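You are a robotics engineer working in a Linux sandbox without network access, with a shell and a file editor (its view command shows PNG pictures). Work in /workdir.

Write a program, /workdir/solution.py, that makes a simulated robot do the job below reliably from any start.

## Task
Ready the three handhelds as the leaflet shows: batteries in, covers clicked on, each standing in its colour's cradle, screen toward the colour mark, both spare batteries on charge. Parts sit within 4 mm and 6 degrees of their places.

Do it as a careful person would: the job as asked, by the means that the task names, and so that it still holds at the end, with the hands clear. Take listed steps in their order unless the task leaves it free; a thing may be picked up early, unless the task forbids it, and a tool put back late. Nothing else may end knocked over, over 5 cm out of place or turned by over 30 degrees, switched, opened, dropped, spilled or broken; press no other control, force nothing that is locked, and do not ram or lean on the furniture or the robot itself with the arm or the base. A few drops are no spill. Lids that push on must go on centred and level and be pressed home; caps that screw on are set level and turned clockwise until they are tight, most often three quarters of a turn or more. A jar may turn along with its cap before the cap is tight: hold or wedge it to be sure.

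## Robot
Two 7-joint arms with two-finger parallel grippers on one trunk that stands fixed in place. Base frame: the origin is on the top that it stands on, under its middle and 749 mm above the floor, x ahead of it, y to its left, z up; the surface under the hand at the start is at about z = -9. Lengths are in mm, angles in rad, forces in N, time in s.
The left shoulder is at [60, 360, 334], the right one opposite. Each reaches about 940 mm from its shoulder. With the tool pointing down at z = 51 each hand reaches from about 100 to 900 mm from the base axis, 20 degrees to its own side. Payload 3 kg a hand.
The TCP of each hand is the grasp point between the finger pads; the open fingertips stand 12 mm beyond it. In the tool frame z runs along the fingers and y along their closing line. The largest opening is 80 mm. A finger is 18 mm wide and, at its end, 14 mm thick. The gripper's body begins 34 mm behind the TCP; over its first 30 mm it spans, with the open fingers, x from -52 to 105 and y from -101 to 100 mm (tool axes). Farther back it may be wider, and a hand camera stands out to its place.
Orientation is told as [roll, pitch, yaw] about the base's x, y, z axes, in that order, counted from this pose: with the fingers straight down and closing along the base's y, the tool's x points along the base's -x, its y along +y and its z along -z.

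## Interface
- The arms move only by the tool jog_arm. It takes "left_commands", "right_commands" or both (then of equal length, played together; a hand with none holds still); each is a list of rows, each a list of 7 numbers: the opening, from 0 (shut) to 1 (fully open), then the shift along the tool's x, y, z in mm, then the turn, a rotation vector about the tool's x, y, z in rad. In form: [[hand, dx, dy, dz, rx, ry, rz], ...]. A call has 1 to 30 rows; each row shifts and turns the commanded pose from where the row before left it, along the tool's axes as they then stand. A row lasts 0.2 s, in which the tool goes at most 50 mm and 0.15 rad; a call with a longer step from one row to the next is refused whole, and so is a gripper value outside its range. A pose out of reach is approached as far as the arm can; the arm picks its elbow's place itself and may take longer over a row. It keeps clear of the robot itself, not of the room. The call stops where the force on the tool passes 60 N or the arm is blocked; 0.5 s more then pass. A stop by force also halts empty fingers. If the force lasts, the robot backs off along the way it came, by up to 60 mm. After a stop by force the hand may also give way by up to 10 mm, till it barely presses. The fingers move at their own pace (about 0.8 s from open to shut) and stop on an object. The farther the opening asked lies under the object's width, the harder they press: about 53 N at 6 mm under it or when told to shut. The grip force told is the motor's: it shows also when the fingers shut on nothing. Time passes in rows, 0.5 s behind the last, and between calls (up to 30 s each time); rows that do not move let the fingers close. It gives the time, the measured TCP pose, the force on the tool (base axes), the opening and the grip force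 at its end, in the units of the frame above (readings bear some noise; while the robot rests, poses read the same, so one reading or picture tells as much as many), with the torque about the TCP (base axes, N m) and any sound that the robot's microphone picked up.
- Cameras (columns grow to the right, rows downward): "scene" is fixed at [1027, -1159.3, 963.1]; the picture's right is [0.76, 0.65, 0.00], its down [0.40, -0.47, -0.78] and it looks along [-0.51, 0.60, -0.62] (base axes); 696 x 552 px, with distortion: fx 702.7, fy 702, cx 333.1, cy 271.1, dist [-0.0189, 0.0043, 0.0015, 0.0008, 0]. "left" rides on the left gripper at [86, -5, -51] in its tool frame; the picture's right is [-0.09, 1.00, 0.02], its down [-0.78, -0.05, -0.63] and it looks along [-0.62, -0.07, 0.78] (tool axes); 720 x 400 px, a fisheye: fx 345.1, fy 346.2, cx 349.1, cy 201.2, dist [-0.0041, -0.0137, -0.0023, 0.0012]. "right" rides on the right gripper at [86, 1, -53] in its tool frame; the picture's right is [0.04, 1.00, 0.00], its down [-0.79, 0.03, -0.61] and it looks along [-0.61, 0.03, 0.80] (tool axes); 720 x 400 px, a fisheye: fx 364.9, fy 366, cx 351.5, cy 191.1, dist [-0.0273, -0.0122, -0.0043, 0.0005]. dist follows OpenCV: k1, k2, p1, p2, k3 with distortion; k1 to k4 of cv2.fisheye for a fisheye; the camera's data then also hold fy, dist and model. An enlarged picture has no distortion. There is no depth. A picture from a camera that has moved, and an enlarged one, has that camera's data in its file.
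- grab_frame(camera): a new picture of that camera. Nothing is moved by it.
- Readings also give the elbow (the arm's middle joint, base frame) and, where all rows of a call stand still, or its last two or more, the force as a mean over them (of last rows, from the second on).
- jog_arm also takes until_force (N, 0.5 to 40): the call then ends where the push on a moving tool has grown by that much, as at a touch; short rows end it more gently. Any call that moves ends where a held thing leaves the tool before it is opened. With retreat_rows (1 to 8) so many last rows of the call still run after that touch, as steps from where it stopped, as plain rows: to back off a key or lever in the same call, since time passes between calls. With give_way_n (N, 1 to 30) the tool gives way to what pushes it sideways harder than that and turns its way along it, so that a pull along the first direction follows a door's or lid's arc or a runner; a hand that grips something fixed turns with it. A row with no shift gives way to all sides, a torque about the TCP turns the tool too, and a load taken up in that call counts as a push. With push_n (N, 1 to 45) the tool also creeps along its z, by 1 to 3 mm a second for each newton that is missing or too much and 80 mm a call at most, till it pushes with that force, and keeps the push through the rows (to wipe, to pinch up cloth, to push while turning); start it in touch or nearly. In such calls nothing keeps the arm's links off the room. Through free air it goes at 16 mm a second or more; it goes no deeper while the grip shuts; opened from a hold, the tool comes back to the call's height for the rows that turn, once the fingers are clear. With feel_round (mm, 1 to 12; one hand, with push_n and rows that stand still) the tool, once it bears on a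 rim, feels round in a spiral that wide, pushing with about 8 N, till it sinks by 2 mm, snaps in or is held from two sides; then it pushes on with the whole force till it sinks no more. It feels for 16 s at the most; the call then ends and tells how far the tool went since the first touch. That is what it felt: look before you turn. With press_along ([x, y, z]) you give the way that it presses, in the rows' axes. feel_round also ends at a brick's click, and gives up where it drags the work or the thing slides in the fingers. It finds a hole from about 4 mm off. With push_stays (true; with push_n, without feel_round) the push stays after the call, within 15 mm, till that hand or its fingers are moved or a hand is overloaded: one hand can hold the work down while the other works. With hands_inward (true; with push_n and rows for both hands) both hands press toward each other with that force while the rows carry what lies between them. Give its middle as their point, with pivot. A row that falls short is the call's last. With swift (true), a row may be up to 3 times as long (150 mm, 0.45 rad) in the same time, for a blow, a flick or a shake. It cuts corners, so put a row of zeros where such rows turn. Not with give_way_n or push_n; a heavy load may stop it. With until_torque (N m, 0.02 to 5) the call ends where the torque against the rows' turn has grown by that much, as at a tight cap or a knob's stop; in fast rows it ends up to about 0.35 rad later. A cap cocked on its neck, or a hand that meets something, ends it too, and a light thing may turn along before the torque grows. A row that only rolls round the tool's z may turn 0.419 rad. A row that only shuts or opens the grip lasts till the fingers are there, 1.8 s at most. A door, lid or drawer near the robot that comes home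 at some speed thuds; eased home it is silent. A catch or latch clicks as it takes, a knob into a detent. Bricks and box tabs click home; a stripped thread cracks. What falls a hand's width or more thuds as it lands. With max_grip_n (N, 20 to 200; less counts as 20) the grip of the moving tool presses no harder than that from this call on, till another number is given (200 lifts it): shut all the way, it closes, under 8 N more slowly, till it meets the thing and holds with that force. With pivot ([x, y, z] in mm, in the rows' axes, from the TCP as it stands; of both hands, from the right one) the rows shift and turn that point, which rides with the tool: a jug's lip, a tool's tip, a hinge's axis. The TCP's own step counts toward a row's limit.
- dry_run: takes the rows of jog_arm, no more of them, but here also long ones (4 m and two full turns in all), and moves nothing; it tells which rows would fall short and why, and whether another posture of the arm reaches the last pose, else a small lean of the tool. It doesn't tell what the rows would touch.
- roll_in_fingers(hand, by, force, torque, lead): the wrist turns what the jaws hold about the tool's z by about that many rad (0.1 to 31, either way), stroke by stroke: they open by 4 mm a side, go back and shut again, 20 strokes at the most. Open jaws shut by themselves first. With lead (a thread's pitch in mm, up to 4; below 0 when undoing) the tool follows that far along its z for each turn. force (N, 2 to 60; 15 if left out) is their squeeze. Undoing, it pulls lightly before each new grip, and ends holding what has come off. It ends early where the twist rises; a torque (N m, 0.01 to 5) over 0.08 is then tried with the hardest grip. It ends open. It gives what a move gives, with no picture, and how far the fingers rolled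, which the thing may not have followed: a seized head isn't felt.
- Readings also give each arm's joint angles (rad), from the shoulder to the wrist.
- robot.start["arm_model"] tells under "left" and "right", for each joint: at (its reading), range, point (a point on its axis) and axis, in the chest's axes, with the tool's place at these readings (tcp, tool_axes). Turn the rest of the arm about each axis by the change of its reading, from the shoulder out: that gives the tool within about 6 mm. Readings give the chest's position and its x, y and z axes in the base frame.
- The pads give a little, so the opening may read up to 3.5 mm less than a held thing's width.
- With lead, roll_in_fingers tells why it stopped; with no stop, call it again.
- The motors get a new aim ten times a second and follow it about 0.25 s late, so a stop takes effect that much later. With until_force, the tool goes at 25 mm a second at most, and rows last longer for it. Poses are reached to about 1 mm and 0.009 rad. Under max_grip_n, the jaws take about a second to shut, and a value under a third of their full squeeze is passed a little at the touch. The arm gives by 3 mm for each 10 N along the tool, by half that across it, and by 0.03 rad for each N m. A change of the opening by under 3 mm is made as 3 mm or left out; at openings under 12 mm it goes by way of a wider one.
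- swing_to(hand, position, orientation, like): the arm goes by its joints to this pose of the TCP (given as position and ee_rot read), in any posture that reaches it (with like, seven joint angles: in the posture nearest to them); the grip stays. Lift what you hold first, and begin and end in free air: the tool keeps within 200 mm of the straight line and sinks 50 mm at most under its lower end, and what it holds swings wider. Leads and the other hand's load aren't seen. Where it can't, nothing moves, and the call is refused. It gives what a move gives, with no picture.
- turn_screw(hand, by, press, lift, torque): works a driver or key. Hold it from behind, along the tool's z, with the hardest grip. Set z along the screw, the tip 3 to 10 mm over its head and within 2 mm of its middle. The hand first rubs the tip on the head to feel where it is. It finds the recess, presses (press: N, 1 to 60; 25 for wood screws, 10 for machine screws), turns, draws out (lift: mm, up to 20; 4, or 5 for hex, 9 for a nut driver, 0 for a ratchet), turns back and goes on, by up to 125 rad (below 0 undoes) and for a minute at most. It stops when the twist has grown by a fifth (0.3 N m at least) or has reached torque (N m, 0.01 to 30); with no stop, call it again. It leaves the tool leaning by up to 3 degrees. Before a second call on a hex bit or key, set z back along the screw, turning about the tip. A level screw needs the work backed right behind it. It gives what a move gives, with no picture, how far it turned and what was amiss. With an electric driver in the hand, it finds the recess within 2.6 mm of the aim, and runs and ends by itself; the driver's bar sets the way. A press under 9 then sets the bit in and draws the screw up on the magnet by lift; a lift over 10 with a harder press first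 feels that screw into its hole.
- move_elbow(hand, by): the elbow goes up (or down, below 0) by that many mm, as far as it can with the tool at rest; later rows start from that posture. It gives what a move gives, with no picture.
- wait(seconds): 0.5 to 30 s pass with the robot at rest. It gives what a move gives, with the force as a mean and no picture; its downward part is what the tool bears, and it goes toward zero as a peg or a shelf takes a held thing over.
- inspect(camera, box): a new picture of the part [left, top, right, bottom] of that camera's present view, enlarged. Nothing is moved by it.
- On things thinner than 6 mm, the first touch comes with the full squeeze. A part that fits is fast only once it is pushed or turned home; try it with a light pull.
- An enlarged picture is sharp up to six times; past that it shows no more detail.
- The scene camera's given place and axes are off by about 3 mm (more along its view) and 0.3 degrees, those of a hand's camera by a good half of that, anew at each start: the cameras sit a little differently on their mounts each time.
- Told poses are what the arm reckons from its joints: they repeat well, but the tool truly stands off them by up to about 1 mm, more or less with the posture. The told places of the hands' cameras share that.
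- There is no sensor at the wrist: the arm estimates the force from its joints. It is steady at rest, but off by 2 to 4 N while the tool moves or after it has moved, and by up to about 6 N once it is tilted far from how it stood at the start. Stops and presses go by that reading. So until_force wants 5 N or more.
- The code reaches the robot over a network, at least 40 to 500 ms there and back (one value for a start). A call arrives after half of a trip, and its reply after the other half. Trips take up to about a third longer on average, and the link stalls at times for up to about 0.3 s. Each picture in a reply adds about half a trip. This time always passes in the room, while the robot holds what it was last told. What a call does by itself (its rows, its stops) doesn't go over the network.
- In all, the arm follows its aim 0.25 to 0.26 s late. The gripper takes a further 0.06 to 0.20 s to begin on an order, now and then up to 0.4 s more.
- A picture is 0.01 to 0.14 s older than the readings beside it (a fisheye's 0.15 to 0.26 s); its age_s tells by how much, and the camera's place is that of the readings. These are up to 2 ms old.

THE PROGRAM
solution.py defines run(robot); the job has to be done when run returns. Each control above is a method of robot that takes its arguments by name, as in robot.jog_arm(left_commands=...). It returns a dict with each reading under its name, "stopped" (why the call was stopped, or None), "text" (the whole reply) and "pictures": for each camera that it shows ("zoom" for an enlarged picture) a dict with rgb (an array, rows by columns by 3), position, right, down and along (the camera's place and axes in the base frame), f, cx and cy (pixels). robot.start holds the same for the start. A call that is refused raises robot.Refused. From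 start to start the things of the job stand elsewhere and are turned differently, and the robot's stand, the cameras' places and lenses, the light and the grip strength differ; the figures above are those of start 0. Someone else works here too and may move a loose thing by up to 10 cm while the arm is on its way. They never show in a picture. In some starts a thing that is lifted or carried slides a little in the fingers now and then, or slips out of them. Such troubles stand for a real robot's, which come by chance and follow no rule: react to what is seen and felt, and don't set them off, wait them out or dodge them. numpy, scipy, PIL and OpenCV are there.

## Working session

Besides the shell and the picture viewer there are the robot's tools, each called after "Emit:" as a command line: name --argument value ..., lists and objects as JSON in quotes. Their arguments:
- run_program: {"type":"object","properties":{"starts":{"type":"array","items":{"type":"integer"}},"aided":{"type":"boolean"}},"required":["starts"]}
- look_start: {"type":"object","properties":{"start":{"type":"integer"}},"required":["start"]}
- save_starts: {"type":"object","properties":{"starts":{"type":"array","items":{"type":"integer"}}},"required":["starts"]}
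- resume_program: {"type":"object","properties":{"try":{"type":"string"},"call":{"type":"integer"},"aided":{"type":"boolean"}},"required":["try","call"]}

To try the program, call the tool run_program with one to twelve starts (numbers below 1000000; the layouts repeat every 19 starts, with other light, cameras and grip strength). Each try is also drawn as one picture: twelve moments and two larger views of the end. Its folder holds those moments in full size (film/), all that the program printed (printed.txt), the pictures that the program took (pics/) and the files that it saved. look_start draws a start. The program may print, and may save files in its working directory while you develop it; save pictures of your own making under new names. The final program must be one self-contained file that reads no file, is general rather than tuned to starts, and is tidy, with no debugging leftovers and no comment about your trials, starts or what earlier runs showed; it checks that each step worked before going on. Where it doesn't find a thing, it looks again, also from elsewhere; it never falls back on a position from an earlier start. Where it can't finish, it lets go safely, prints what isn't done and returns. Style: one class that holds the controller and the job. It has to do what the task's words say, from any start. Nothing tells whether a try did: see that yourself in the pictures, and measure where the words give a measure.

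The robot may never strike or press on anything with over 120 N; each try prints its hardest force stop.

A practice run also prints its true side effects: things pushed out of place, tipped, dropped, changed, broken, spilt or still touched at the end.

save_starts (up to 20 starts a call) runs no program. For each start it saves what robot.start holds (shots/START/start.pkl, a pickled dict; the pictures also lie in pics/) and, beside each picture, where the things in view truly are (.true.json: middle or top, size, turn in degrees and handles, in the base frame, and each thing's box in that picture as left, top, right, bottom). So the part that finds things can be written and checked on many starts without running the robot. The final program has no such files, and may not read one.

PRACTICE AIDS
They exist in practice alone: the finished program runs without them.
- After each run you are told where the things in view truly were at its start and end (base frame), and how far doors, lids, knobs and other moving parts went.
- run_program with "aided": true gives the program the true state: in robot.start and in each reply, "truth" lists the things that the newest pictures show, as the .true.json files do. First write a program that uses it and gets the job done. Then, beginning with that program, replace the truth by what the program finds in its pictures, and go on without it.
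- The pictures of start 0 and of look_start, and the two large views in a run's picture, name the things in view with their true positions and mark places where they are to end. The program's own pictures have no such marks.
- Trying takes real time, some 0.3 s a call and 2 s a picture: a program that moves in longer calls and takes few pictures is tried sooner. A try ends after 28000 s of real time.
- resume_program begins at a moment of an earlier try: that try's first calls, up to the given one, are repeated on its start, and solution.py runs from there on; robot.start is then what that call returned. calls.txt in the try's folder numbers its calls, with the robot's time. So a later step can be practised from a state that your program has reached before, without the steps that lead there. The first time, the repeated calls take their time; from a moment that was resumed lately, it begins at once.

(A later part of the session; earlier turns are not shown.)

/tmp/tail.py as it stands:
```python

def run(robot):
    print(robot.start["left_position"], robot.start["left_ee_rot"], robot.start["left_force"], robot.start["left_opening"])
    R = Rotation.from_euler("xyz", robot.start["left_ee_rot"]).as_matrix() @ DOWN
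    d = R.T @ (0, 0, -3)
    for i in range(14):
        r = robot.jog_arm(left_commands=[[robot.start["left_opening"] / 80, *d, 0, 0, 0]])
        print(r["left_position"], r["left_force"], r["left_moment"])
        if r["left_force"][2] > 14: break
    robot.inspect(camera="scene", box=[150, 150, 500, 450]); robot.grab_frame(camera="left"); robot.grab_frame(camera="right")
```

```bash
cd /workdir && ls && wc -l src/* && cat dev/build.sh && ls tries 2>/dev/null | tail -10
```

```text
__pycache__
dev
pics
runs
shots
solution.py
src
start0
   18 src/a_head.py
   32 src/b_robot_const.py
   52 src/c_shapes.py
  140 src/d_geom.py
  153 src/e_things.py
  260 src/e_vision.py
  267 src/f_arm.py
  280 src/g_look.py
  194 src/h_plan.py
  224 src/i_handle.py
  129 src/j_job.py
 1749 total
#!/bin/bash
# build.sh [tail.py]: development build;  build.sh final: without DEV lines
cd /workdir
if [ "$1" = final ]; then cat src/[a-z]_*.py | grep -v '# DEV$' > solution.py
else cat src/[a-z]_*.py > dev/lib.py; cat dev/lib.py $1 > solution.py; fi
python3 -m py_compile solution.py
```

```bash
cd /workdir && dev/build.sh && ls runs | tail -8 && cat src/a_head.py src/b_robot_const.py src/c_shapes.py src/d_geom.py src/e_things.py
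```

```text
027_start7
027_start9
028_start10
028_start12
028_start13
028_start3
028_start5
028_start9
"""Readies three handhelds: batteries in, covers on, into their cradles, spares on charge.

Lengths are in mm, angles in rad, forces in N. A pose is a 4 x 4 matrix in the base frame.
"""
import itertools
from contextlib import suppress
from types import SimpleNamespace

import cv2
import numpy as np
from scipy.spatial.transform import Rotation

LOG = open("log.txt", "w", buffering=1); np.set_printoptions(suppress=True, linewidth=200)  # DEV
def log(*words): print(*words, file=LOG)  # DEV
def dump(*data, count=[0]):  # DEV
    import pickle; count[0] += 1; thing, seen, view, spreads, blocks = data  # DEV
    lens = {**view.lens, "rgb": cv2.imencode(".jpg", view.lens["rgb"], [1, 97])[1]}  # DEV
    pickle.dump((thing, altered(seen, edges=None), altered(view, rgb=None, lens=lens), spreads, blocks), open(f"fit{count[0]:03d}.pkl", "wb")); return count[0]  # DEV
# ---------------------------------------------------------------- the robot's shape

SIDE = {"left": -1.0, "right": 1.0}  # the left arm is the right one's mirror image
OTHER = {"left": "right", "right": "left"}
UPPER_ARM = np.array([82.5, 0.0, 316.0])
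FOREARM = np.array([-82.5, 0.0, 384.0])
WRIST = np.array([-88.0, 0.0, 207.0])
FULL_OPENING = 80.0
SELF_GAP = 21.0  # about this near to itself the robot stops
LEVERS = np.array([1.0, 1.2, 1.0, 1.0, 0.6, 0.6, 0.3])  # how much each joint's turn moves the hand
FOLDED = np.array([(swivel, -0.9, 0.0, 2.15, 0.0, 1.89, -0.3) for swivel in (-0.5, 0.0, -1.0, 0.5)])  # out of the way

# Balls (x, y, z, radius) that cover the right arm, in the frames after joints 1 to 6.
LINK_BALLS = [
    np.array(balls, float) for balls in (
        [(0, 0, -314, 59), (0, 0, -242, 70), (0, 0, -193, 68), (0, 0, -150, 60), (0, -30, -80, 60), (0, -72, 0, 56),
         (0, 0, 0, 60), (0, 72, 0, 56)],
        [(0, 30, 80, 60), (0, 0, 160, 60), (0, 0, 230, 60)],
        [(-50, 25, -45, 58), (0, 55, 0, 56), (0, -55, 0, 56)],
        [(-50, -25, 45, 58), (-82, 0, 95, 60), (-82, 0, 160, 60)],
        [(0, 45, -175, 48), (0, 80, -120, 36), (0, 90, -65, 38), (0, 72, 0, 58), (0, 0, 0, 54)],
        [(-88, 0, -35, 50), (-88, 0, 15, 50), (-88, 0, 70, 48)])]
COLUMN, UPPER, MOVING, LOWER = slice(0, 8), slice(0, 11), slice(8, None), slice(18, None)  # ranges of these balls
PALM_BALLS = np.array(
    [(x, y, -42, 8) for x in (-11, 11) for y in np.linspace(-93, 93, 13)]
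    + [(0, y, -75, 31) for y in np.linspace(-72, 72, 6)]
    + [(-48, y, z, 4) for y in (-12, 12) for z in np.linspace(-52, -81, 6)]
    + [(-15, -60, -115, 35), (0, 75, -105, 25), (62, 0, -72, 14)], float)
FINGER_BALLS = np.array(  # y counts from the pad's face
    [(x, y, z, 2) for x in (-7, 0, 7) for y in (2, 12) for z in (10, 2)]
    + [(0, 8, -6, 9), (0, 13, -16, 9), (0, 17, -26, 10)], float)

# ---------------------------------------------------------------- the things' shapes

COLOURS = {
    "table": (128, 128, 128), "grey": (120, 124, 132), "white": (195, 195, 195), "dark": (52, 53, 57),
    "hole": (70, 72, 75), "green": (40, 105, 60), "gold": (185, 140, 35), "any": (np.nan,) * 3,
    "red": (155, 48, 40), "yellow": (185, 150, 30), "blue": (40, 72, 155)}
HUES = {"red": (-40, 26), "yellow": (26, 75), "gold": (20, 75), "green": (95, 180), "blue": (190, 270)}
BODY_COLOURS = ("red", "yellow", "blue")
TONE_AXES = np.array([(0.25, 0.25, 0.25), (0.71, -0.71, 0), (0.41, 0.41, -0.82)], np.float32).T

# A shape is a list of boxes: colour, x from and to, y from and to, z from and to, edge rounding.
# All things share one scale, which is measured. A part's x runs from its gold end or its foot,
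# and its z points up as it lies. A handheld's origin is under the middle of its bay.
# The dock's x runs from the colour marks to the back, and its origin is under the middle cradle.
BATTERY_SEAT, COVER_SEAT, DOCK_SEAT, DOCK_TOP = 12.0, 13.9, 12.5, 39.5
CRADLES, SLOTS = (90.4, 0.0, -90.4), (-165.8, -226.2)
SHAPES = {
    "handheld": [
        ("body", -66.1, -29.2, -28, 28, 0.1, 22, 1.6), ("body", 29.2, 89.2, -28, 28, 0.1, 22, 1.6),
        ("dark", -29.2, 29.2, -28, 28, 0.1, 12, 0.6), ("dark", 48, 88.2, -22, 22, 22, 27.5, 1.4),
        *(("dark", *x, *y, 12, 22, 0.6) for x in ((-29.2, -12.2), (12.2, 29.2)) for y in ((-28, -18.9), (18.9, 28))),
        ("gold", -27.9, -19, -17.2, 17.2, 12, 12.1, 0), ("dark", 89.2, 89.25, -15.2, 15.2, 7.2, 19, 0),
        ("dark", -29, 80.3, -23.1, 23.1, 0.05, 0.1, 0), ("white", -25.6, 4.2, -19.6, 19.6, 0, 0.05, 0)],
    "battery": [
        ("green", -18.4, 28, -18, 18, 0, 12, 1.3), ("gold", -28, -18.4, -18, 18, 0, 12, 1.3),
        ("white", -13.1, 23.1, -15.1, 15.1, 12, 12.05, 0), ("white", -13.1, 23.1, -15.1, 15.1, -0.05, 0, 0)],
    "cover": [
        ("dark", -36, 36, -25, 25, 7.7, 13.7, 0.85),
        *(("dark", -11, 11, *y, 0, 7.7, 0.85) for y in ((-24.8, -19.5), (19.5, 24.8)))],
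    "dock": [
        ("grey", -35.2, 35.2, -263, 136, 0, DOCK_TOP, 0),
        *(("hole", -12, 12, y - 29, y + 29, DOCK_TOP, DOCK_TOP + 0.05, 0) for y in CRADLES),
        *(("hole", -6.8, 6.8, y - 18.9, y + 18.9, DOCK_TOP, DOCK_TOP + 0.05, 0) for y in SLOTS)],
    "marks": [("body", -32.15, -17.2, -28, 28, DOCK_TOP, DOCK_TOP + 0.05, 0), ("body", -35.25, -35.2, -28, 28, 12, 33.7, 0)],
    "tabletop": [],
    "fingertips": [  # wide open, in the tool's frame; no edges are looked for around the colour "any"
        ("any", -8.8, 8.8, -40, 40, -5.5, 9.4, 0),
        *(("dark", -8.8, 8.8, *y, -5.5, 9.4, 0) for y in ((-49, -40), (40, 49))),
        *(("any", -8.8, 8.8, *y, -20, -5.5, 0) for y in ((-54, -46), (46, 54)))],
}

# How far a thing may be from where it is expected: along its axes, about them, and in size.
ON_TABLE = (8, 8, 0, 0, 0, 0.15, 0)
SEEN_CLOSELY = (6, 6, 1.5, 0, 0, 0.1, 0)
TUMBLED = (10, 10, 10, 0.2, 0.2, 0.2, 0)
FIXED = (3, 3, 1.5, 0, 0, 0.001, 0)
LEANING = (2, 2, 3, 0.02, 0.08, 0.03, 0)
IN_SEAT = (2, 1.5, 2, 0.02, 0.05, 0.03, 0)
IN_FINGERS = (6, 2, 6, 0.03, 0.15, 0.03, 0)

HOVER = 70.0  # the hand looks from this height before it takes or places a part


# ---------------------------------------------------------------- geometry

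def turn(axis, angle):
    """Rotation matrices about axis 0, 1 or 2 for an angle or an array of angles."""
    angle = np.asarray(angle, float)
    i, j = (axis + 1) % 3, (axis + 2) % 3
    matrix = np.zeros(angle.shape + (3, 3))
    matrix[..., axis, axis] = 1.0
    matrix[..., i, i] = matrix[..., j, j] = np.cos(angle)
    matrix[..., j, i] = np.sin(angle)
    matrix[..., i, j] = -matrix[..., j, i]
    return matrix


def frame(position=(0.0, 0.0, 0.0), rotation=None):
    pose = np.eye(4)
    pose[:3, 3] = position
    if rotation is not None:
        pose[:3, :3] = rotation
    return pose


def inverse(pose):
    return frame(-pose[:3, :3].T @ pose[:3, 3], pose[:3, :3].T)


def carry(pose, points):
    return np.asarray(points, float) @ pose[:3, :3].T + pose[:3, 3]


def raised(pose, height):
    return frame((0.0, 0.0, height)) @ pose


def rotvec(matrix):
    return Rotation.from_matrix(matrix).as_rotvec()


def spin(vector):
    return Rotation.from_rotvec(vector).as_matrix()


def unit(vectors):
    return vectors / (np.linalg.norm(vectors, axis=-1, keepdims=True) + 1e-12)


def gap(first, second):
    """Distance and angle between two poses."""
    return (np.linalg.norm(first[:3, 3] - second[:3, 3]),
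            np.linalg.norm(rotvec(first[:3, :3].T @ second[:3, :3])))


def circle(middle, radius, count=8):
    return middle + turn(2, np.arange(count) * 2 * np.pi / count) @ (radius, 0, 0)


def block(pose, low, high):
    """An obstacle: the pose of a box's middle and its half sizes."""
    low, high = np.array(low, float), np.array(high, float)
    return pose @ frame((low + high) / 2), (high - low) / 2


def clearance(centres, radii, blocks):
    """The least distance from each set of balls (..., n, 3) to any of the blocks."""
    least = np.full(centres.shape[:-2], 1e3)
    for pose, half in blocks:
        outside = np.abs((centres - pose[:3, 3]) @ pose[:3, :3]) - half
        distance = np.linalg.norm(np.maximum(outside, 0), axis=-1) + np.minimum(outside.max(-1), 0)
        least = np.minimum(least, (distance - radii).min(-1))
    return least


def ball_gap(first, first_radii, second, second_radii):
    """The least distance between two sets of balls."""
    square = ((first ** 2).sum(-1)[..., :, None] + (second ** 2).sum(-1)[..., None, :]
              - 2 * first @ np.swapaxes(second, -1, -2))
    return (np.sqrt(np.maximum(square, 0)) - first_radii[:, None] - second_radii).min((-1, -2))


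DOWN = np.diag([-1.0, 1.0, -1.0])  # the tool's axes at zero roll, pitch and yaw
PLATES = [block(frame((60, y, 0)), (-168, -100, -20), (97, 100, 0)) for y in (-360, 360)]
STAND = [  # the robot's feet, their plates and the mast between them
    *PLATES,
    *(block(frame((60, y, 0)), (-150, -88, -40), (-30, 88, 105)) for y in (-360, 360)),
    *(block(frame((60, y, 0), turn(2, a)), (-78, -32, -40), (78, 32, 70))
      for y in (-360, 360) for a in np.arange(4) * np.pi / 4),
    *(block(frame(rotation=turn(2, a)), (-56, -24, -20), (56, 24, 75)) for a in np.arange(4) * np.pi / 4),
    block(frame(), (-105, -25, 70), (60, 25, 128)),
    block(frame((0, 0, 120), turn(1, -0.2)), (-20, -20, 0), (20, 20, 900))]


# ---------------------------------------------------------------- arm kinematics

def link_frames(hand, joints):
    """Rotation and origin of the frame after each joint; the last one is the tool's."""
    side, joints = SIDE[hand], np.asarray(joints, float)
    rotation = np.eye(3)
    origin = np.broadcast_to(np.array([60.0, -360.0 * side, 334.0]), joints.shape[:-1] + (3,))
    frames = []
    for index, reach in enumerate((None, None, UPPER_ARM, None, FOREARM, None, WRIST)):
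        angle = joints[..., index]
        turned = rotation @ (turn(1, angle) if index % 2 else turn(2, side * angle))
        if reach is not None:
            origin = origin + (turned if index == 2 else rotation) @ reach
        rotation = turned
        frames.append((rotation, origin))
    return frames


def tool_pose(hand, joints):
    rotation, place = link_frames(hand, joints)[-1]
    return frame(place, rotation)


def solve_arm(hand, pose, limits):
    """All postures within the limits that reach a tool pose, sampled along the last joint."""
    side = SIDE[hand]
    q7 = np.tile(np.linspace(*limits[6], 144), 4)
    bend, flip = np.repeat([1, 1, -1, -1], 144), np.repeat([1, -1, 1, -1], 144)
    sixth = pose[:3, :3] @ turn(2, -side * q7)
    span = pose[:3, 3] - sixth @ WRIST - (60.0, -360.0 * side, 334.0)
    upper, fore = np.linalg.norm(UPPER_ARM), np.linalg.norm(FOREARM)
    crook = np.arctan2(UPPER_ARM[0], UPPER_ARM[2]) - np.arctan2(FOREARM[0], FOREARM[2])
    with np.errstate(invalid="ignore"):
        q4 = crook + np.arccos(((span ** 2).sum(1) - upper ** 2 - fore ** 2) / (2 * upper * fore))
        in_fourth = turn(1, -q4) @ UPPER_ARM + FOREARM
        in_sixth = np.einsum("nij,ni->nj", sixth, span)
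        q6 = (bend * np.arccos(in_fourth[:, 2] / np.hypot(in_sixth[:, 0], in_sixth[:, 2]))
              - np.arctan2(in_sixth[:, 0], in_sixth[:, 2]))
    q6 = (q6 + np.pi) % (2 * np.pi) - np.pi
    in_fifth = np.einsum("nij,nj->ni", turn(1, q6), in_sixth)
    q5 = -np.arctan2(-in_fifth[:, 1], -in_fifth[:, 0])
    third = sixth @ turn(1, -q6) @ turn(2, -q5) @ turn(1, -q4)
    q1 = np.arctan2(flip * third[:, 1, 2], flip * third[:, 0, 2])
    q2 = flip * np.arccos(np.clip(third[:, 2, 2], -1, 1))
    q3 = np.arctan2(flip * third[:, 2, 1], -flip * third[:, 2, 0])
    joints = np.stack([side * q1, q2, side * q3, q4, side * q5, q6, q7], 1)
    return joints[((joints >= limits[:, 0]) & (joints <= limits[:, 1])).all(1)]


# ---------------------------------------------------------------- things

def shape_of(kind, colour=None, y=0.0, z=0.0):
    return [(colour if name == "body" else name, *(np.array(sizes) + (0, 0, y, y, z, z, 0)))
            for name, *sizes in SHAPES[kind]]


def new_thing(kind, colour=None, scale=1.0, pose=None):
    """A thing of the job.

    attached holds the boxes of the things that it is put together with, and host the thing that it
    was put into. It is resting if one of its faces lies on the table.
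    While a hand holds it, in_hand is its pose in that tool's frame, and gripped the opening.
    """
    return SimpleNamespace(kind=kind, colour=colour, name=f"{colour} {kind}" if colour else kind, scale=scale,
                           shape=shape_of(kind, colour), attached=[], host=None, pose=pose,
                           found=False, resting=True, done=False, hand=None, in_hand=None, gripped=None)


def altered(thing, **changes):
    return SimpleNamespace(**{**vars(thing), **changes})


def among(thing, others):
    return any(thing is other for other in others)


def bounds(thing):
    boxes = np.array([box[1:7] for box in thing.shape + thing.attached]) * thing.scale
    return boxes[:, 0::2].min(0), boxes[:, 1::2].max(0)


def middle_of(thing):
    return carry(thing.pose, np.mean(bounds(thing), 0))


def points_of(thing, pose, spacing=30):
    """A grid of points that fills the box around a thing at a pose."""
    lines = (np.linspace(low, high, 2 + int((high - low) / spacing)) for low, high in zip(*bounds(thing)))
    return carry(pose, list(itertools.product(*lines)))


def hull_of(thing, margin=0.0):
    low, high = bounds(thing)
    return block(thing.pose, low - margin, high + margin)


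def blocks_of(thing, colours=COLOURS):
    boxes = [np.reshape(box[1:7], (3, 2)).T * thing.scale for box in thing.shape + thing.attached if box[0] in colours]
    return [block(thing.pose, low, high) for low, high in boxes if min(high - low) > 1]


def grounded(part, rotation):
    """The pose in which a part, turned about its foot, touches the plane z = 0."""
    foot = frame((bounds(part)[0][0], 0, 0))
    pose = foot @ frame(rotation=rotation) @ inverse(foot)
    return raised(pose, -points_of(part, pose)[:, 2].min())


def rests(part):
    """Poses in which a part can rest: flat, on a side, upside down and on its foot."""
    quarters = {"battery": 2, "cover": 3, "handheld": 4}[part.kind]  # the others look the same
    return [grounded(part, rotation) for rotation in (*turn(0, np.arange(quarters) * np.pi / 2), turn(1, -np.pi / 2))]


def is_upside_down(part):
    return part.in_hand[2, 2] > 0 if part.hand else part.pose[2, 2] < -0.6


def lying_frame(part):
    """The frame, in a part's own, that is to its side now up what its own is to its top."""
    return frame((0, 0, bounds(part)[1][2]), turn(0, np.pi)) if is_upside_down(part) else frame()


def level_frame(part):
    """A level frame under the middle of a part, square to its edges."""
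    edge = part.pose[:2, np.abs(part.pose[2, :3]).argmin()]
    return frame((*middle_of(part)[:2], points_of(part, part.pose)[:, 2].min()), turn(2, np.arctan2(edge[1], edge[0])))


def upended(spreads, pose):
    """The spreads of a flat thing for one that rests at a pose, on any face."""
    axes = np.argsort(np.abs(pose[2, :3]).argsort())
    return np.array(spreads)[[*axes, *axes + 3, 6]]


def width_of(part, grasp):
    return np.ptp(points_of(part, inverse(grasp))[:, 1])


def grasp_at(x, pitch=0.0, yaw=0.0, floor=2.0):
    """A tool pose across a flat part, in the part's frame, with the fingers' lowest corner at the floor's height."""
    height = floor + 12 * np.cos(pitch) + 9 * abs(np.sin(pitch))
    return frame((x, 0, height), turn(2, yaw) @ turn(1, pitch) @ DOWN)


def touch_on(part, rotation):
    """The tool pose with this rotation at which the shut fingers just touch the top of a part."""
    poses, halves = map(np.array, zip(*blocks_of(part)))
    heights = poses[:, 2, 3] + (np.abs(poses[:, 2, :3]) * halves).sum(1)
    highest = heights > heights.max() - 2
    middle = np.average(poses[highest, :2, 3], 0, halves[highest].prod(1))
    tips = np.array([(-9, 0, 12), (9, 0, 12)]) @ rotation.T
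    return frame((*middle, heights.max()) - tips[tips[:, 2] < tips[:, 2].min() + 3].mean(0), rotation)


def level_grasps(part):
    """Grasps from straight above, at the middle, where a handheld's bay has gaps for the fingers."""
    return [grasp_at(0, 0, yaw) for yaw in (0, np.pi)]


def upright_grasps(part):
    """Slanted grasps at the top end; they leave the hand above the dock when the part stands in it."""
    end = bounds(part)[1][0]
    if part.kind != "handheld":
        return [grasp_at(end - 6, pitch, floor=1.5) for pitch in (0.87, 0.7)]
    return [grasp_at(end - inset, pitch, floor=floor) for inset, pitch, floor in ((21, 0.87, 3), (21, 0.7, 4), (11, 0.91, 3))]


def carrying_grasps(part):
    """Grasps to move a part from one place on the table to another, the surest first."""
    end = bounds(part)[1][0]
    if part.kind == "handheld":
        spots = [(x * part.scale, 6 if x else 2) for x in (48, 0, 72, -48, -58, 81)]
    else:
        spots = [(x, 2) for x in (0, end - 14, 14 - end, end - 6, 6 - end)]
    places = [(x, yaw, floor) for x, floor in spots for yaw in (0, np.pi)]
    if 2 * end < FULL_OPENING - 4:
        places += [(0, np.pi / 2, 2), (0, -np.pi / 2, 2)]
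    return [grasp_at(x, pitch, yaw, floor) for pitch in (0, 0.22, 0.45, -0.22, -0.42, 0.85) for x, yaw, floor in places]


def pinches(part):
    """Grasps at a part's middle, square to it or not: good enough to drag it."""
    level = inverse(part.pose) @ level_frame(part)
    return [level @ grasp_at(0, pitch, yaw, 6) for pitch in (0, 0.45, -0.42, 1.0) for yaw in np.arange(24) * np.pi / 12]


def pushes_along(part, way, floor):
    """Tool poses, in a part's frame, with the shut fingers just behind it on the line through its middle."""
    fingers, level = np.vstack([FINGER_BALLS, FINGER_BALLS * (1, -1, 1, 1)]), level_frame(part)
    shifts = -np.outer(np.arange(130), way)
    for yaw, pitch in itertools.product(np.arange(4) * np.pi / 2, (0, 0.3, -0.3, 0.7)):
        tool = level @ grasp_at(0, pitch, yaw, floor)
        room = clearance(shifts[:, None] + carry(tool, fingers[:, :3]), fingers[:, 3], [hull_of(part)])
        yield inverse(part.pose) @ frame(shifts[(room > 4).argmax()]) @ tool


def shove_path(part, contact, shift):
    """The tool's poses as it comes down on a part from the free side and shifts it over the table."""
    begin = part.pose @ contact
    return [frame(30 * unit(shift)) @ raised(begin, HOVER), raised(begin, bounds(part)[1][2] + 12), begin, frame(shift) @ begin]
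```

```bash
cd /workdir && cat src/h_plan.py src/j_job.py
```

```text
    # ------------------------------------------------------------ planning

    def reach_cost(self, hand, poses, balls, blocks, margin, lenient=False):
        """How awkward it is to take the tool through a chain of poses; infinite if it can't be done.

        A plan that is already under way is judged leniently, so that a small correction doesn't upset it.
        """
        if any(np.dot(gap(pose, bad), (1, 150)) < 45 for pose in poses for bad in self.shunned[hand]):
            return np.inf
        centres = np.array([carry(pose, balls[:, :3]) for pose in poses])
        centres = np.vstack([centres, *np.linspace(centres[:-1], centres[1:], 8)])
        room = clearance(centres, balls[:, 3], blocks[1:]).min()
        if min(room, clearance(centres, balls[:, 3], blocks[:1]).min()) < margin - lenient:
            return np.inf
        _, costs = self.postures(hand, poses, balls, blocks, 3 if lenient else 8)
        return costs.min(initial=np.inf) + 1.5 * np.exp(-room / 4)

    def opening_for(self, part, hand, grasp):
        """The opening that keeps the fingers farthest from a part and from its neighbours."""
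        width, blocks = width_of(part, grasp), self.obstacles_at(part, part.host)[1:]

        def room(opening):
            balls = self.tool_balls(hand, opening)[:2 * len(FINGER_BALLS)]
            return min((opening - width) / 2, clearance(carry(part.pose @ grasp, balls[:, :3]), balls[:, 3], blocks))

        return max((min(width + extra, FULL_OPENING) for extra in (16, 11, 7, 4)), key=room)

    def pick_cost(self, part, hand, grasp, lenient=False):
        pose, balls = part.pose @ grasp, self.tool_balls(hand, self.opening_for(part, hand, grasp))
        blocks = self.obstacles_at(part, part.host) + blocks_of(part)
        return self.reach_cost(hand, [raised(pose, HOVER), pose], balls, blocks, 1, lenient)

    def put_cost(self, part, hand, grasp, host, seat, lenient=False):
        """The cost of putting a part in a seat of a host; with no host, at a pose on the table."""
        pose = (host.pose @ seat if host else seat) @ grasp
        balls = self.tool_balls(hand, width_of(part, grasp) + 6)
        return self.reach_cost(hand, [raised(pose, HOVER), raised(pose, 3 * (host is self.dock))], balls,
                               self.obstacles_at(part, host), 0.3, lenient)

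    def ways_into(self, order, load=None):
        """The ways to fill an order with the load or else with any part, as cost, hand, grasp and seat."""
        ways = []
        for hand, grasp in [(load.hand, inverse(load.in_hand))] if load else itertools.product(SIDE, order.grasps):
            costs = [self.put_cost(load or order.parts[0], hand, grasp, order.host, seat) for seat in order.seats]
            if np.isfinite(min(costs)):
                ways.append((min(costs), hand, grasp, order.seats[np.argmin(costs)]))
        return ways

    def choose(self, orders):
        """The easiest way to fill one of the orders, as order, seat, part, hand and grasp; or None."""
        load, picks, best, least = self.held(*SIDE), {}, None, np.inf
        for order in orders:
            begun = [part for part in self.loose_parts() if part.host and gap(part.pose, order.host.pose @ order.seats[0])[0] < 25]
            parts = [part for part in ([load] if load else self.loose_parts()) if among(part, begun or order.parts)]
            for (cost, hand, grasp, seat), part in itertools.product(self.ways_into(order, load) if parts else [], parts):
                key = id(part), hand, grasp.tobytes()
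                if key not in picks:
                    picks[key] = 0 if load else self.pick_cost(part, hand, grasp)
                cost += picks[key] + np.dot(gap(part.pose, order.host.pose @ seat), (0.001, 0.1))
                if cost < least:
                    best, least = (order, seat, part, hand, grasp), cost
        log(f"choose cost {least:.2f}", best and (best[0].name, best[3], middle_of(best[2]).round()))  # DEV
        return best

    def make_room(self, orders, needed=()):
        """Lays down a part that can't go in as it is held, moves one that lies badly, or else one that is in the way."""
        load, needed, blocked = self.held(*SIDE), list(needed), []
        for order in orders:
            reachable = self.ways_into(order)
            needed += order.parts if reachable else [order.host]
            blocked += [] if reachable else [(order.host.pose @ order.seats[0])[:3, 3]]
        needed = [part for part in self.loose_parts() if among(part, needed)]
        blocked += [middle_of(part) for part in needed]
        later = [step for step in self.steps if not any(among(order, orders) for order in step)]
        if self.relocate([load] if load else needed, [orders, *later]):
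            return
        if not load and any(self.tip_over(part) or self.shove_out(part) for part in needed if not part.host):
            return
        nearness = [(min((distance for distance in np.linalg.norm(middle_of(part) - blocked, axis=1) if distance > 1),
                         default=np.inf), part) for part in self.loose_parts() if blocked]
        neighbours = [part for distance, part in sorted(nearness, key=lambda pair: pair[0]) if distance < 180]
        if not any(self.relocate([part], avoided=blocked) for part in ([load] if load else neighbours)):
            self.self_gap, self.shunned = max(self.self_gap - 4, SELF_GAP - 8), {hand: [] for hand in SIDE}
            for part in needed:
                part.found = part.host is not None
            raise Setback("no hand gets at the parts")

    def touches(self, part, contacts, opening):
        """The few easiest of the ways to set the fingers at a part, as hand, contact and opening."""
        blocks, ways = self.obstacles(), [(hand, contact, opening) for hand, contact in itertools.product(SIDE, contacts)]
        costs = [self.reach_cost(hand, [part.pose @ contact], self.tool_balls(hand, opening), blocks, 1.5)
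                 for hand, contact, _ in ways]
        return [ways[index] for index in np.argsort(costs)[:6] if np.isfinite(costs[index])]

    def shove_best(self, part, plans):
        """Carries out the easiest of the plans, each a bonus, a touch and a shift. Returns whether one can be done."""
        blocks = self.obstacles(part)
        costs = [self.reach_cost(hand, shove_path(part, contact, shift), self.tool_balls(hand, opening), blocks, 1.5) - bonus
                 for bonus, (hand, contact, opening), shift in plans]
        if not np.isfinite(min(costs, default=np.inf)):
            return False
        _, touch, shift = plans[np.argmin(costs)]
        self.shove(part, *touch, shift)
        return True

    def tip_over(self, part):
        """Pushes a part that stands on a side so that it lies right side up. Returns whether it could."""
        way, height = unit(part.pose[:3, 2] * (-1, -1, 0)), np.ptp(points_of(part, part.pose)[:, 2])
        if abs(part.pose[2, 1]) < 0.8 or self.room_around(part, frame(0.7 * height * way) @ part.pose) < 0:
            return False
        touches = self.touches(part, pushes_along(part, way, height - 10), 0)
        return self.shove_best(part, [(0, touch, 0.8 * height * way) for touch in touches])

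    def shove_out(self, part):
        """Drags or pushes a part that no hand can lift toward more room. Returns whether it could."""
        fixtures, middle = self.obstacles(*self.loose_parts())[1:], carry(self.dock.pose, (-150, -60, 0))

        def room(shift):
            return self.room_around(part, frame(shift) @ part.pose)

        def ease(shift):
            place = middle_of(part) + shift
            return (min(clearance(place[None], 0, fixtures), 170) - 0.2 * np.linalg.norm(place - middle)
                    + 2 * min(room(shift), 45))

        plans, drags, tightest = [], self.touches(part, pinches(part), FULL_OPENING), min(room(0) - 2, -8)
        for way in circle(0, 1, 12):
            penalty, way = 0.5 + 4 * np.abs(way[:2]).min(), level_frame(part)[:3, :3] @ way
            shifts = [shift for shift in np.outer((50, 90, 130), way) if ease(shift) > ease(0) + 15
                      and all(room(share * shift) > tightest + share * (8 - tightest) for share in np.linspace(0.2, 1, 6))]
            pushes = self.touches(part, pushes_along(part, way, 3), 0) if shifts else []
            for shift in shifts:
                bonus = (ease(shift) - ease(0)) / 40
                plans += [(bonus, touch, shift) for touch in drags] + [(bonus - penalty, touch, shift) for touch in pushes]
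        return self.shove_best(part, plans)

    def prospect(self, part, orders):
        """A function that tells how hard it is to go on with one of the orders from wherever a part lies."""
        takes = {(hand, grasp.tobytes()): (cost, hand, grasp) for order in orders if among(part, order.parts)
                 for cost, hand, grasp, _ in self.ways_into(order)}.values()
        fills = [order for order in orders if order.host is part]

        def cost():
            costs = [cost + self.pick_cost(part, hand, grasp) for cost, hand, grasp in takes]
            costs += [way[0] for order in fills for way in self.ways_into(order)]
            return min(costs, default=np.inf if fills else 0)

        return cost

    def free_spots(self, part, avoided=()):
        """Poses on the bare table before the dock, away from the avoided points, the roomy and near ones first."""
        spots, blocks = [], self.obstacles(part)[1:] + [(frame(point), np.full(3, 110)) for point in avoided]
        for x, y, yaw in itertools.product(range(-330, 30, 45), range(-480, 420, 45), np.arange(12) * np.pi / 6):
            pose = frame((*carry(self.dock.pose, (x, y, 0))[:2], self.table), turn(2, yaw))
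            room = clearance(points_of(part, pose, 20), 0, blocks)
            if room > 15:
                distance, angle = gap(part.pose, pose)
                spots.append((distance / 400 + angle / 6 + 40 / room + self.random.random() / 2, pose))
        return [pose for _, pose in sorted(spots, key=lambda pair: pair[0])]

    def moves_of(self, part, steps, avoided):
        """Ways to lay a part on a free spot that suits the first of the steps, as cost, part, hand, grasp and pose."""
        if part.hand:
            holds = [(0.0, part.hand, inverse(part.in_hand))]
        else:
            grasps = lying_frame(part) @ carrying_grasps(part)
            holds = [(self.pick_cost(part, hand, grasp) + 1.2 * rank / len(grasps), hand, grasp)
                     for rank, grasp in enumerate(grasps) for hand in SIDE]
            holds = sorted((hold for hold in holds if np.isfinite(hold[0])), key=lambda hold: hold[0])[:4]
        now, *later = (self.prospect(part, [order for order in orders if order.host.found]) for orders in steps)
        before, moves = dict(vars(part)), []
        for pose in [place @ lying_frame(part) for place in self.free_spots(part, avoided)[:500]] if holds else []:
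            part.pose, part.hand, part.host = pose, None, None
            onward = now()
            if np.isfinite(onward):
                costs = [cost + self.put_cost(part, hand, grasp, None, pose) for cost, hand, grasp in holds]
                if np.isfinite(min(costs)):
                    onward += sum(min(cost(), 5) for cost in later) / 2 + gap(before["pose"], pose)[0] / 1000
                    moves.append((min(costs) + onward, part, *holds[np.argmin(costs)][1:], pose))
            if len(moves) >= 20:
                break
        vars(part).update(before)
        return moves

    def relocate(self, parts, steps=([],), avoided=()):
        """Lays the one of the parts that is easiest to move on a free spot. Returns whether it could."""
        moves = [move for part in parts for move in self.moves_of(part, steps, avoided)]
        if moves:
            _, part, hand, grasp, pose = min(moves, key=lambda move: move[0])
            log(f"relocate {part.name} {hand} {part.pose[:2, 3].round()} -> {pose[:2, 3].round()} cost {_:.2f}")  # DEV
            if not part.hand:
                self.pick(part, hand, grasp)
            self.lay_down(part, pose)
        return bool(moves)
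    # ------------------------------------------------------------ the job

    def list_steps(self):
        """Lists the parts, and the steps in their order. Each is a list of orders: a seat in a host, and the parts that may fill it."""
        scale = self.dock.scale
        handhelds = [new_thing("handheld", colour, scale) for colour in BODY_COLOURS]
        batteries = [new_thing("battery", scale=scale) for _ in range(5)]
        covers = [new_thing("cover", scale=scale) for _ in range(3)]
        self.parts = handhelds + batteries + covers
        upright, half_turn = turn(1, -np.pi / 2) @ turn(0, np.pi), frame(rotation=turn(2, np.pi))

        def order(name, parts, grasps, host, seats, depth):
            return SimpleNamespace(name=name, parts=parts, grasps=grasps(parts[0]), host=host, seats=seats, depth=depth * scale)

        def lying(height):
            return frame((0, 0, height * scale))

        def standing(part, y, turned=np.eye(4)):
            foot, thickness = bounds(part)[0][0], part.shape[0][6] * scale
            return frame(np.array((0, y, DOCK_SEAT)) * scale) @ turned @ frame((-thickness / 2, 0, -foot), upright)

        self.steps = [
            [order(f"the {host.name}'s battery", batteries, level_grasps, host, [lying(BATTERY_SEAT)], 10) for host in handhelds],
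            [order(f"the {host.name}'s cover", covers, level_grasps, host, [lying(COVER_SEAT), lying(COVER_SEAT) @ half_turn], 8)
             for host in handhelds],
            [order(f"the {part.name} in its cradle", [part], upright_grasps, self.dock, [standing(part, y)], 27)
             for part, y in zip(handhelds, CRADLES)],
            [order("a spare battery", batteries, upright_grasps, self.dock,
                   [standing(batteries[0], y), standing(batteries[0], y, half_turn)], 27) for y in SLOTS]]

    def turning_order(self, part):
        """An order to stand an upside-down part on the table. A cover is to lean, so that it comes down right side up."""
        standing = grounded(part, turn(1, (0.17 if part.kind == "cover" else 0) - np.pi / 2))
        return SimpleNamespace(name="turning over", parts=[part], grasps=lying_frame(part) @ upright_grasps(part),
                               host=altered(new_thing("tabletop", pose=frame()), found=True),
                               seats=[place @ standing for place in self.free_spots(part)[:80]])

    def advance(self, step):
        """Fills one order of a step, or moves a part so that one can be filled."""
        self.find_missing()
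        import pickle; pickle.dump(({k: v for k, v in vars(self).items() if k not in ("robot", "lenses", "reading")}, {k: v for k, v in self.reading.items() if k != "pictures"}), open(f"state{int(self.reading['clock']):04d}.pkl", "wb"))  # DEV
        load = self.held(*SIDE)
        if self.fallen_parts():
            self.make_room([], self.fallen_parts())
            return
        overturned = [part for part in ([load] if load else self.loose_parts()) if is_upside_down(part)]
        orders = [self.turning_order(overturned[0])] if overturned else [order for order in step if order.host.found]
        plan = self.choose(orders)
        if not plan:
            self.make_room(orders)
            return
        order, seat, part, hand, grasp = plan
        if not part.hand:
            self.pick(part, hand, grasp)
        if overturned:
            self.lay_down(part, seat)
            return
        self.insert(part, order.host, seat, order.depth)
        step[:] = [other for other in step if other is not order]
        self.self_gap = SELF_GAP
        if order.host is self.dock:
            self.docked.append((step, order, part, seat))

    def do_steps(self):
        for step in self.steps:
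            for _ in range(8 * len(step)):
                if step:
                    self.persist(self.advance, step)
            if step:
                raise Setback("moving the parts about doesn't help")

    def check_dock(self):
        """Looks at the dock once more and reopens the orders whose parts no longer stand true. Returns whether all do."""
        hand = self.look_at(carry(self.dock.pose, (0, -70, 80)), 290, yaws=(0,), tilts=(0.4, 0.2, 0))
        self.measure(self.dock, self.view(hand, points_of(self.dock, self.dock.pose)), FIXED)
        for step, order, part, seat in self.docked:
            view = self.view(hand, points_of(part, part.pose))
            seen = fit(part, [view], LEANING, (10, 6, 3, 1.5, 0.8), self.hulls(part) + [hull_of(self.dock, 1)])
            lean = np.linalg.norm(carry(seen.pose - self.dock.pose @ seat, bounds(part)[1] * (1, 0, 0.5))[:2])
            log(f"final {part.name} {lean:.1f} sup {seen.support:.2f} cov {seen.coverage:.2f} [{dump(part, seen, view, LEANING, [])}]")  # DEV
            askew = seen.support > 0.7 and part.kind == "handheld" and lean > 6
            if seen.coverage > 0.2 and (askew or seen.support < 0.3):
                part.pose, part.done, part.found = seen.pose, False, askew
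                step.append(order)
        self.docked = [entry for entry in self.docked if entry[2].done]
        return not any(self.steps)

    def persist(self, action, *arguments):
        """Does something, trying again after each setback until there have been too many in a row."""
        for _ in range(8):
            try:
                return action(*arguments)
            except (Setback, self.robot.Refused) as setback:
                log("SETBACK", setback)  # DEV
                reason = str(setback)
                self.recover()
        raise Setback(reason)

    def withdraw(self):
        """Sets down what a hand still holds, and takes both arms out of the way."""
        for hand in SIDE:
            with suppress(Setback):
                if self.held(hand):
                    self.relocate([self.held(hand)])
            with suppress(Setback):
                if self.held(hand):
                    self.glide(hand, raised(self.aim[hand], self.table - self.aim[hand][2, 3]), until_force=8)
                    self.release(self.held(hand))
        for hand in SIDE:
            with suppress(Setback):
                self.park(hand)

    def run(self):
        try:
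            self.persist(self.get_bearings)
            self.list_steps()
            self.do_steps()
            for _ in range(2):
                if self.persist(self.check_dock):
                    break
                self.do_steps()
        except Setback as setback:
            left = [order.name for step in self.steps for order in step] or ["the whole job"]
            print(f"Stopped, as {setback}. Not done: {', '.join(left)}.")
        self.withdraw()


def run(robot):
    HandheldJob(robot).run()
```

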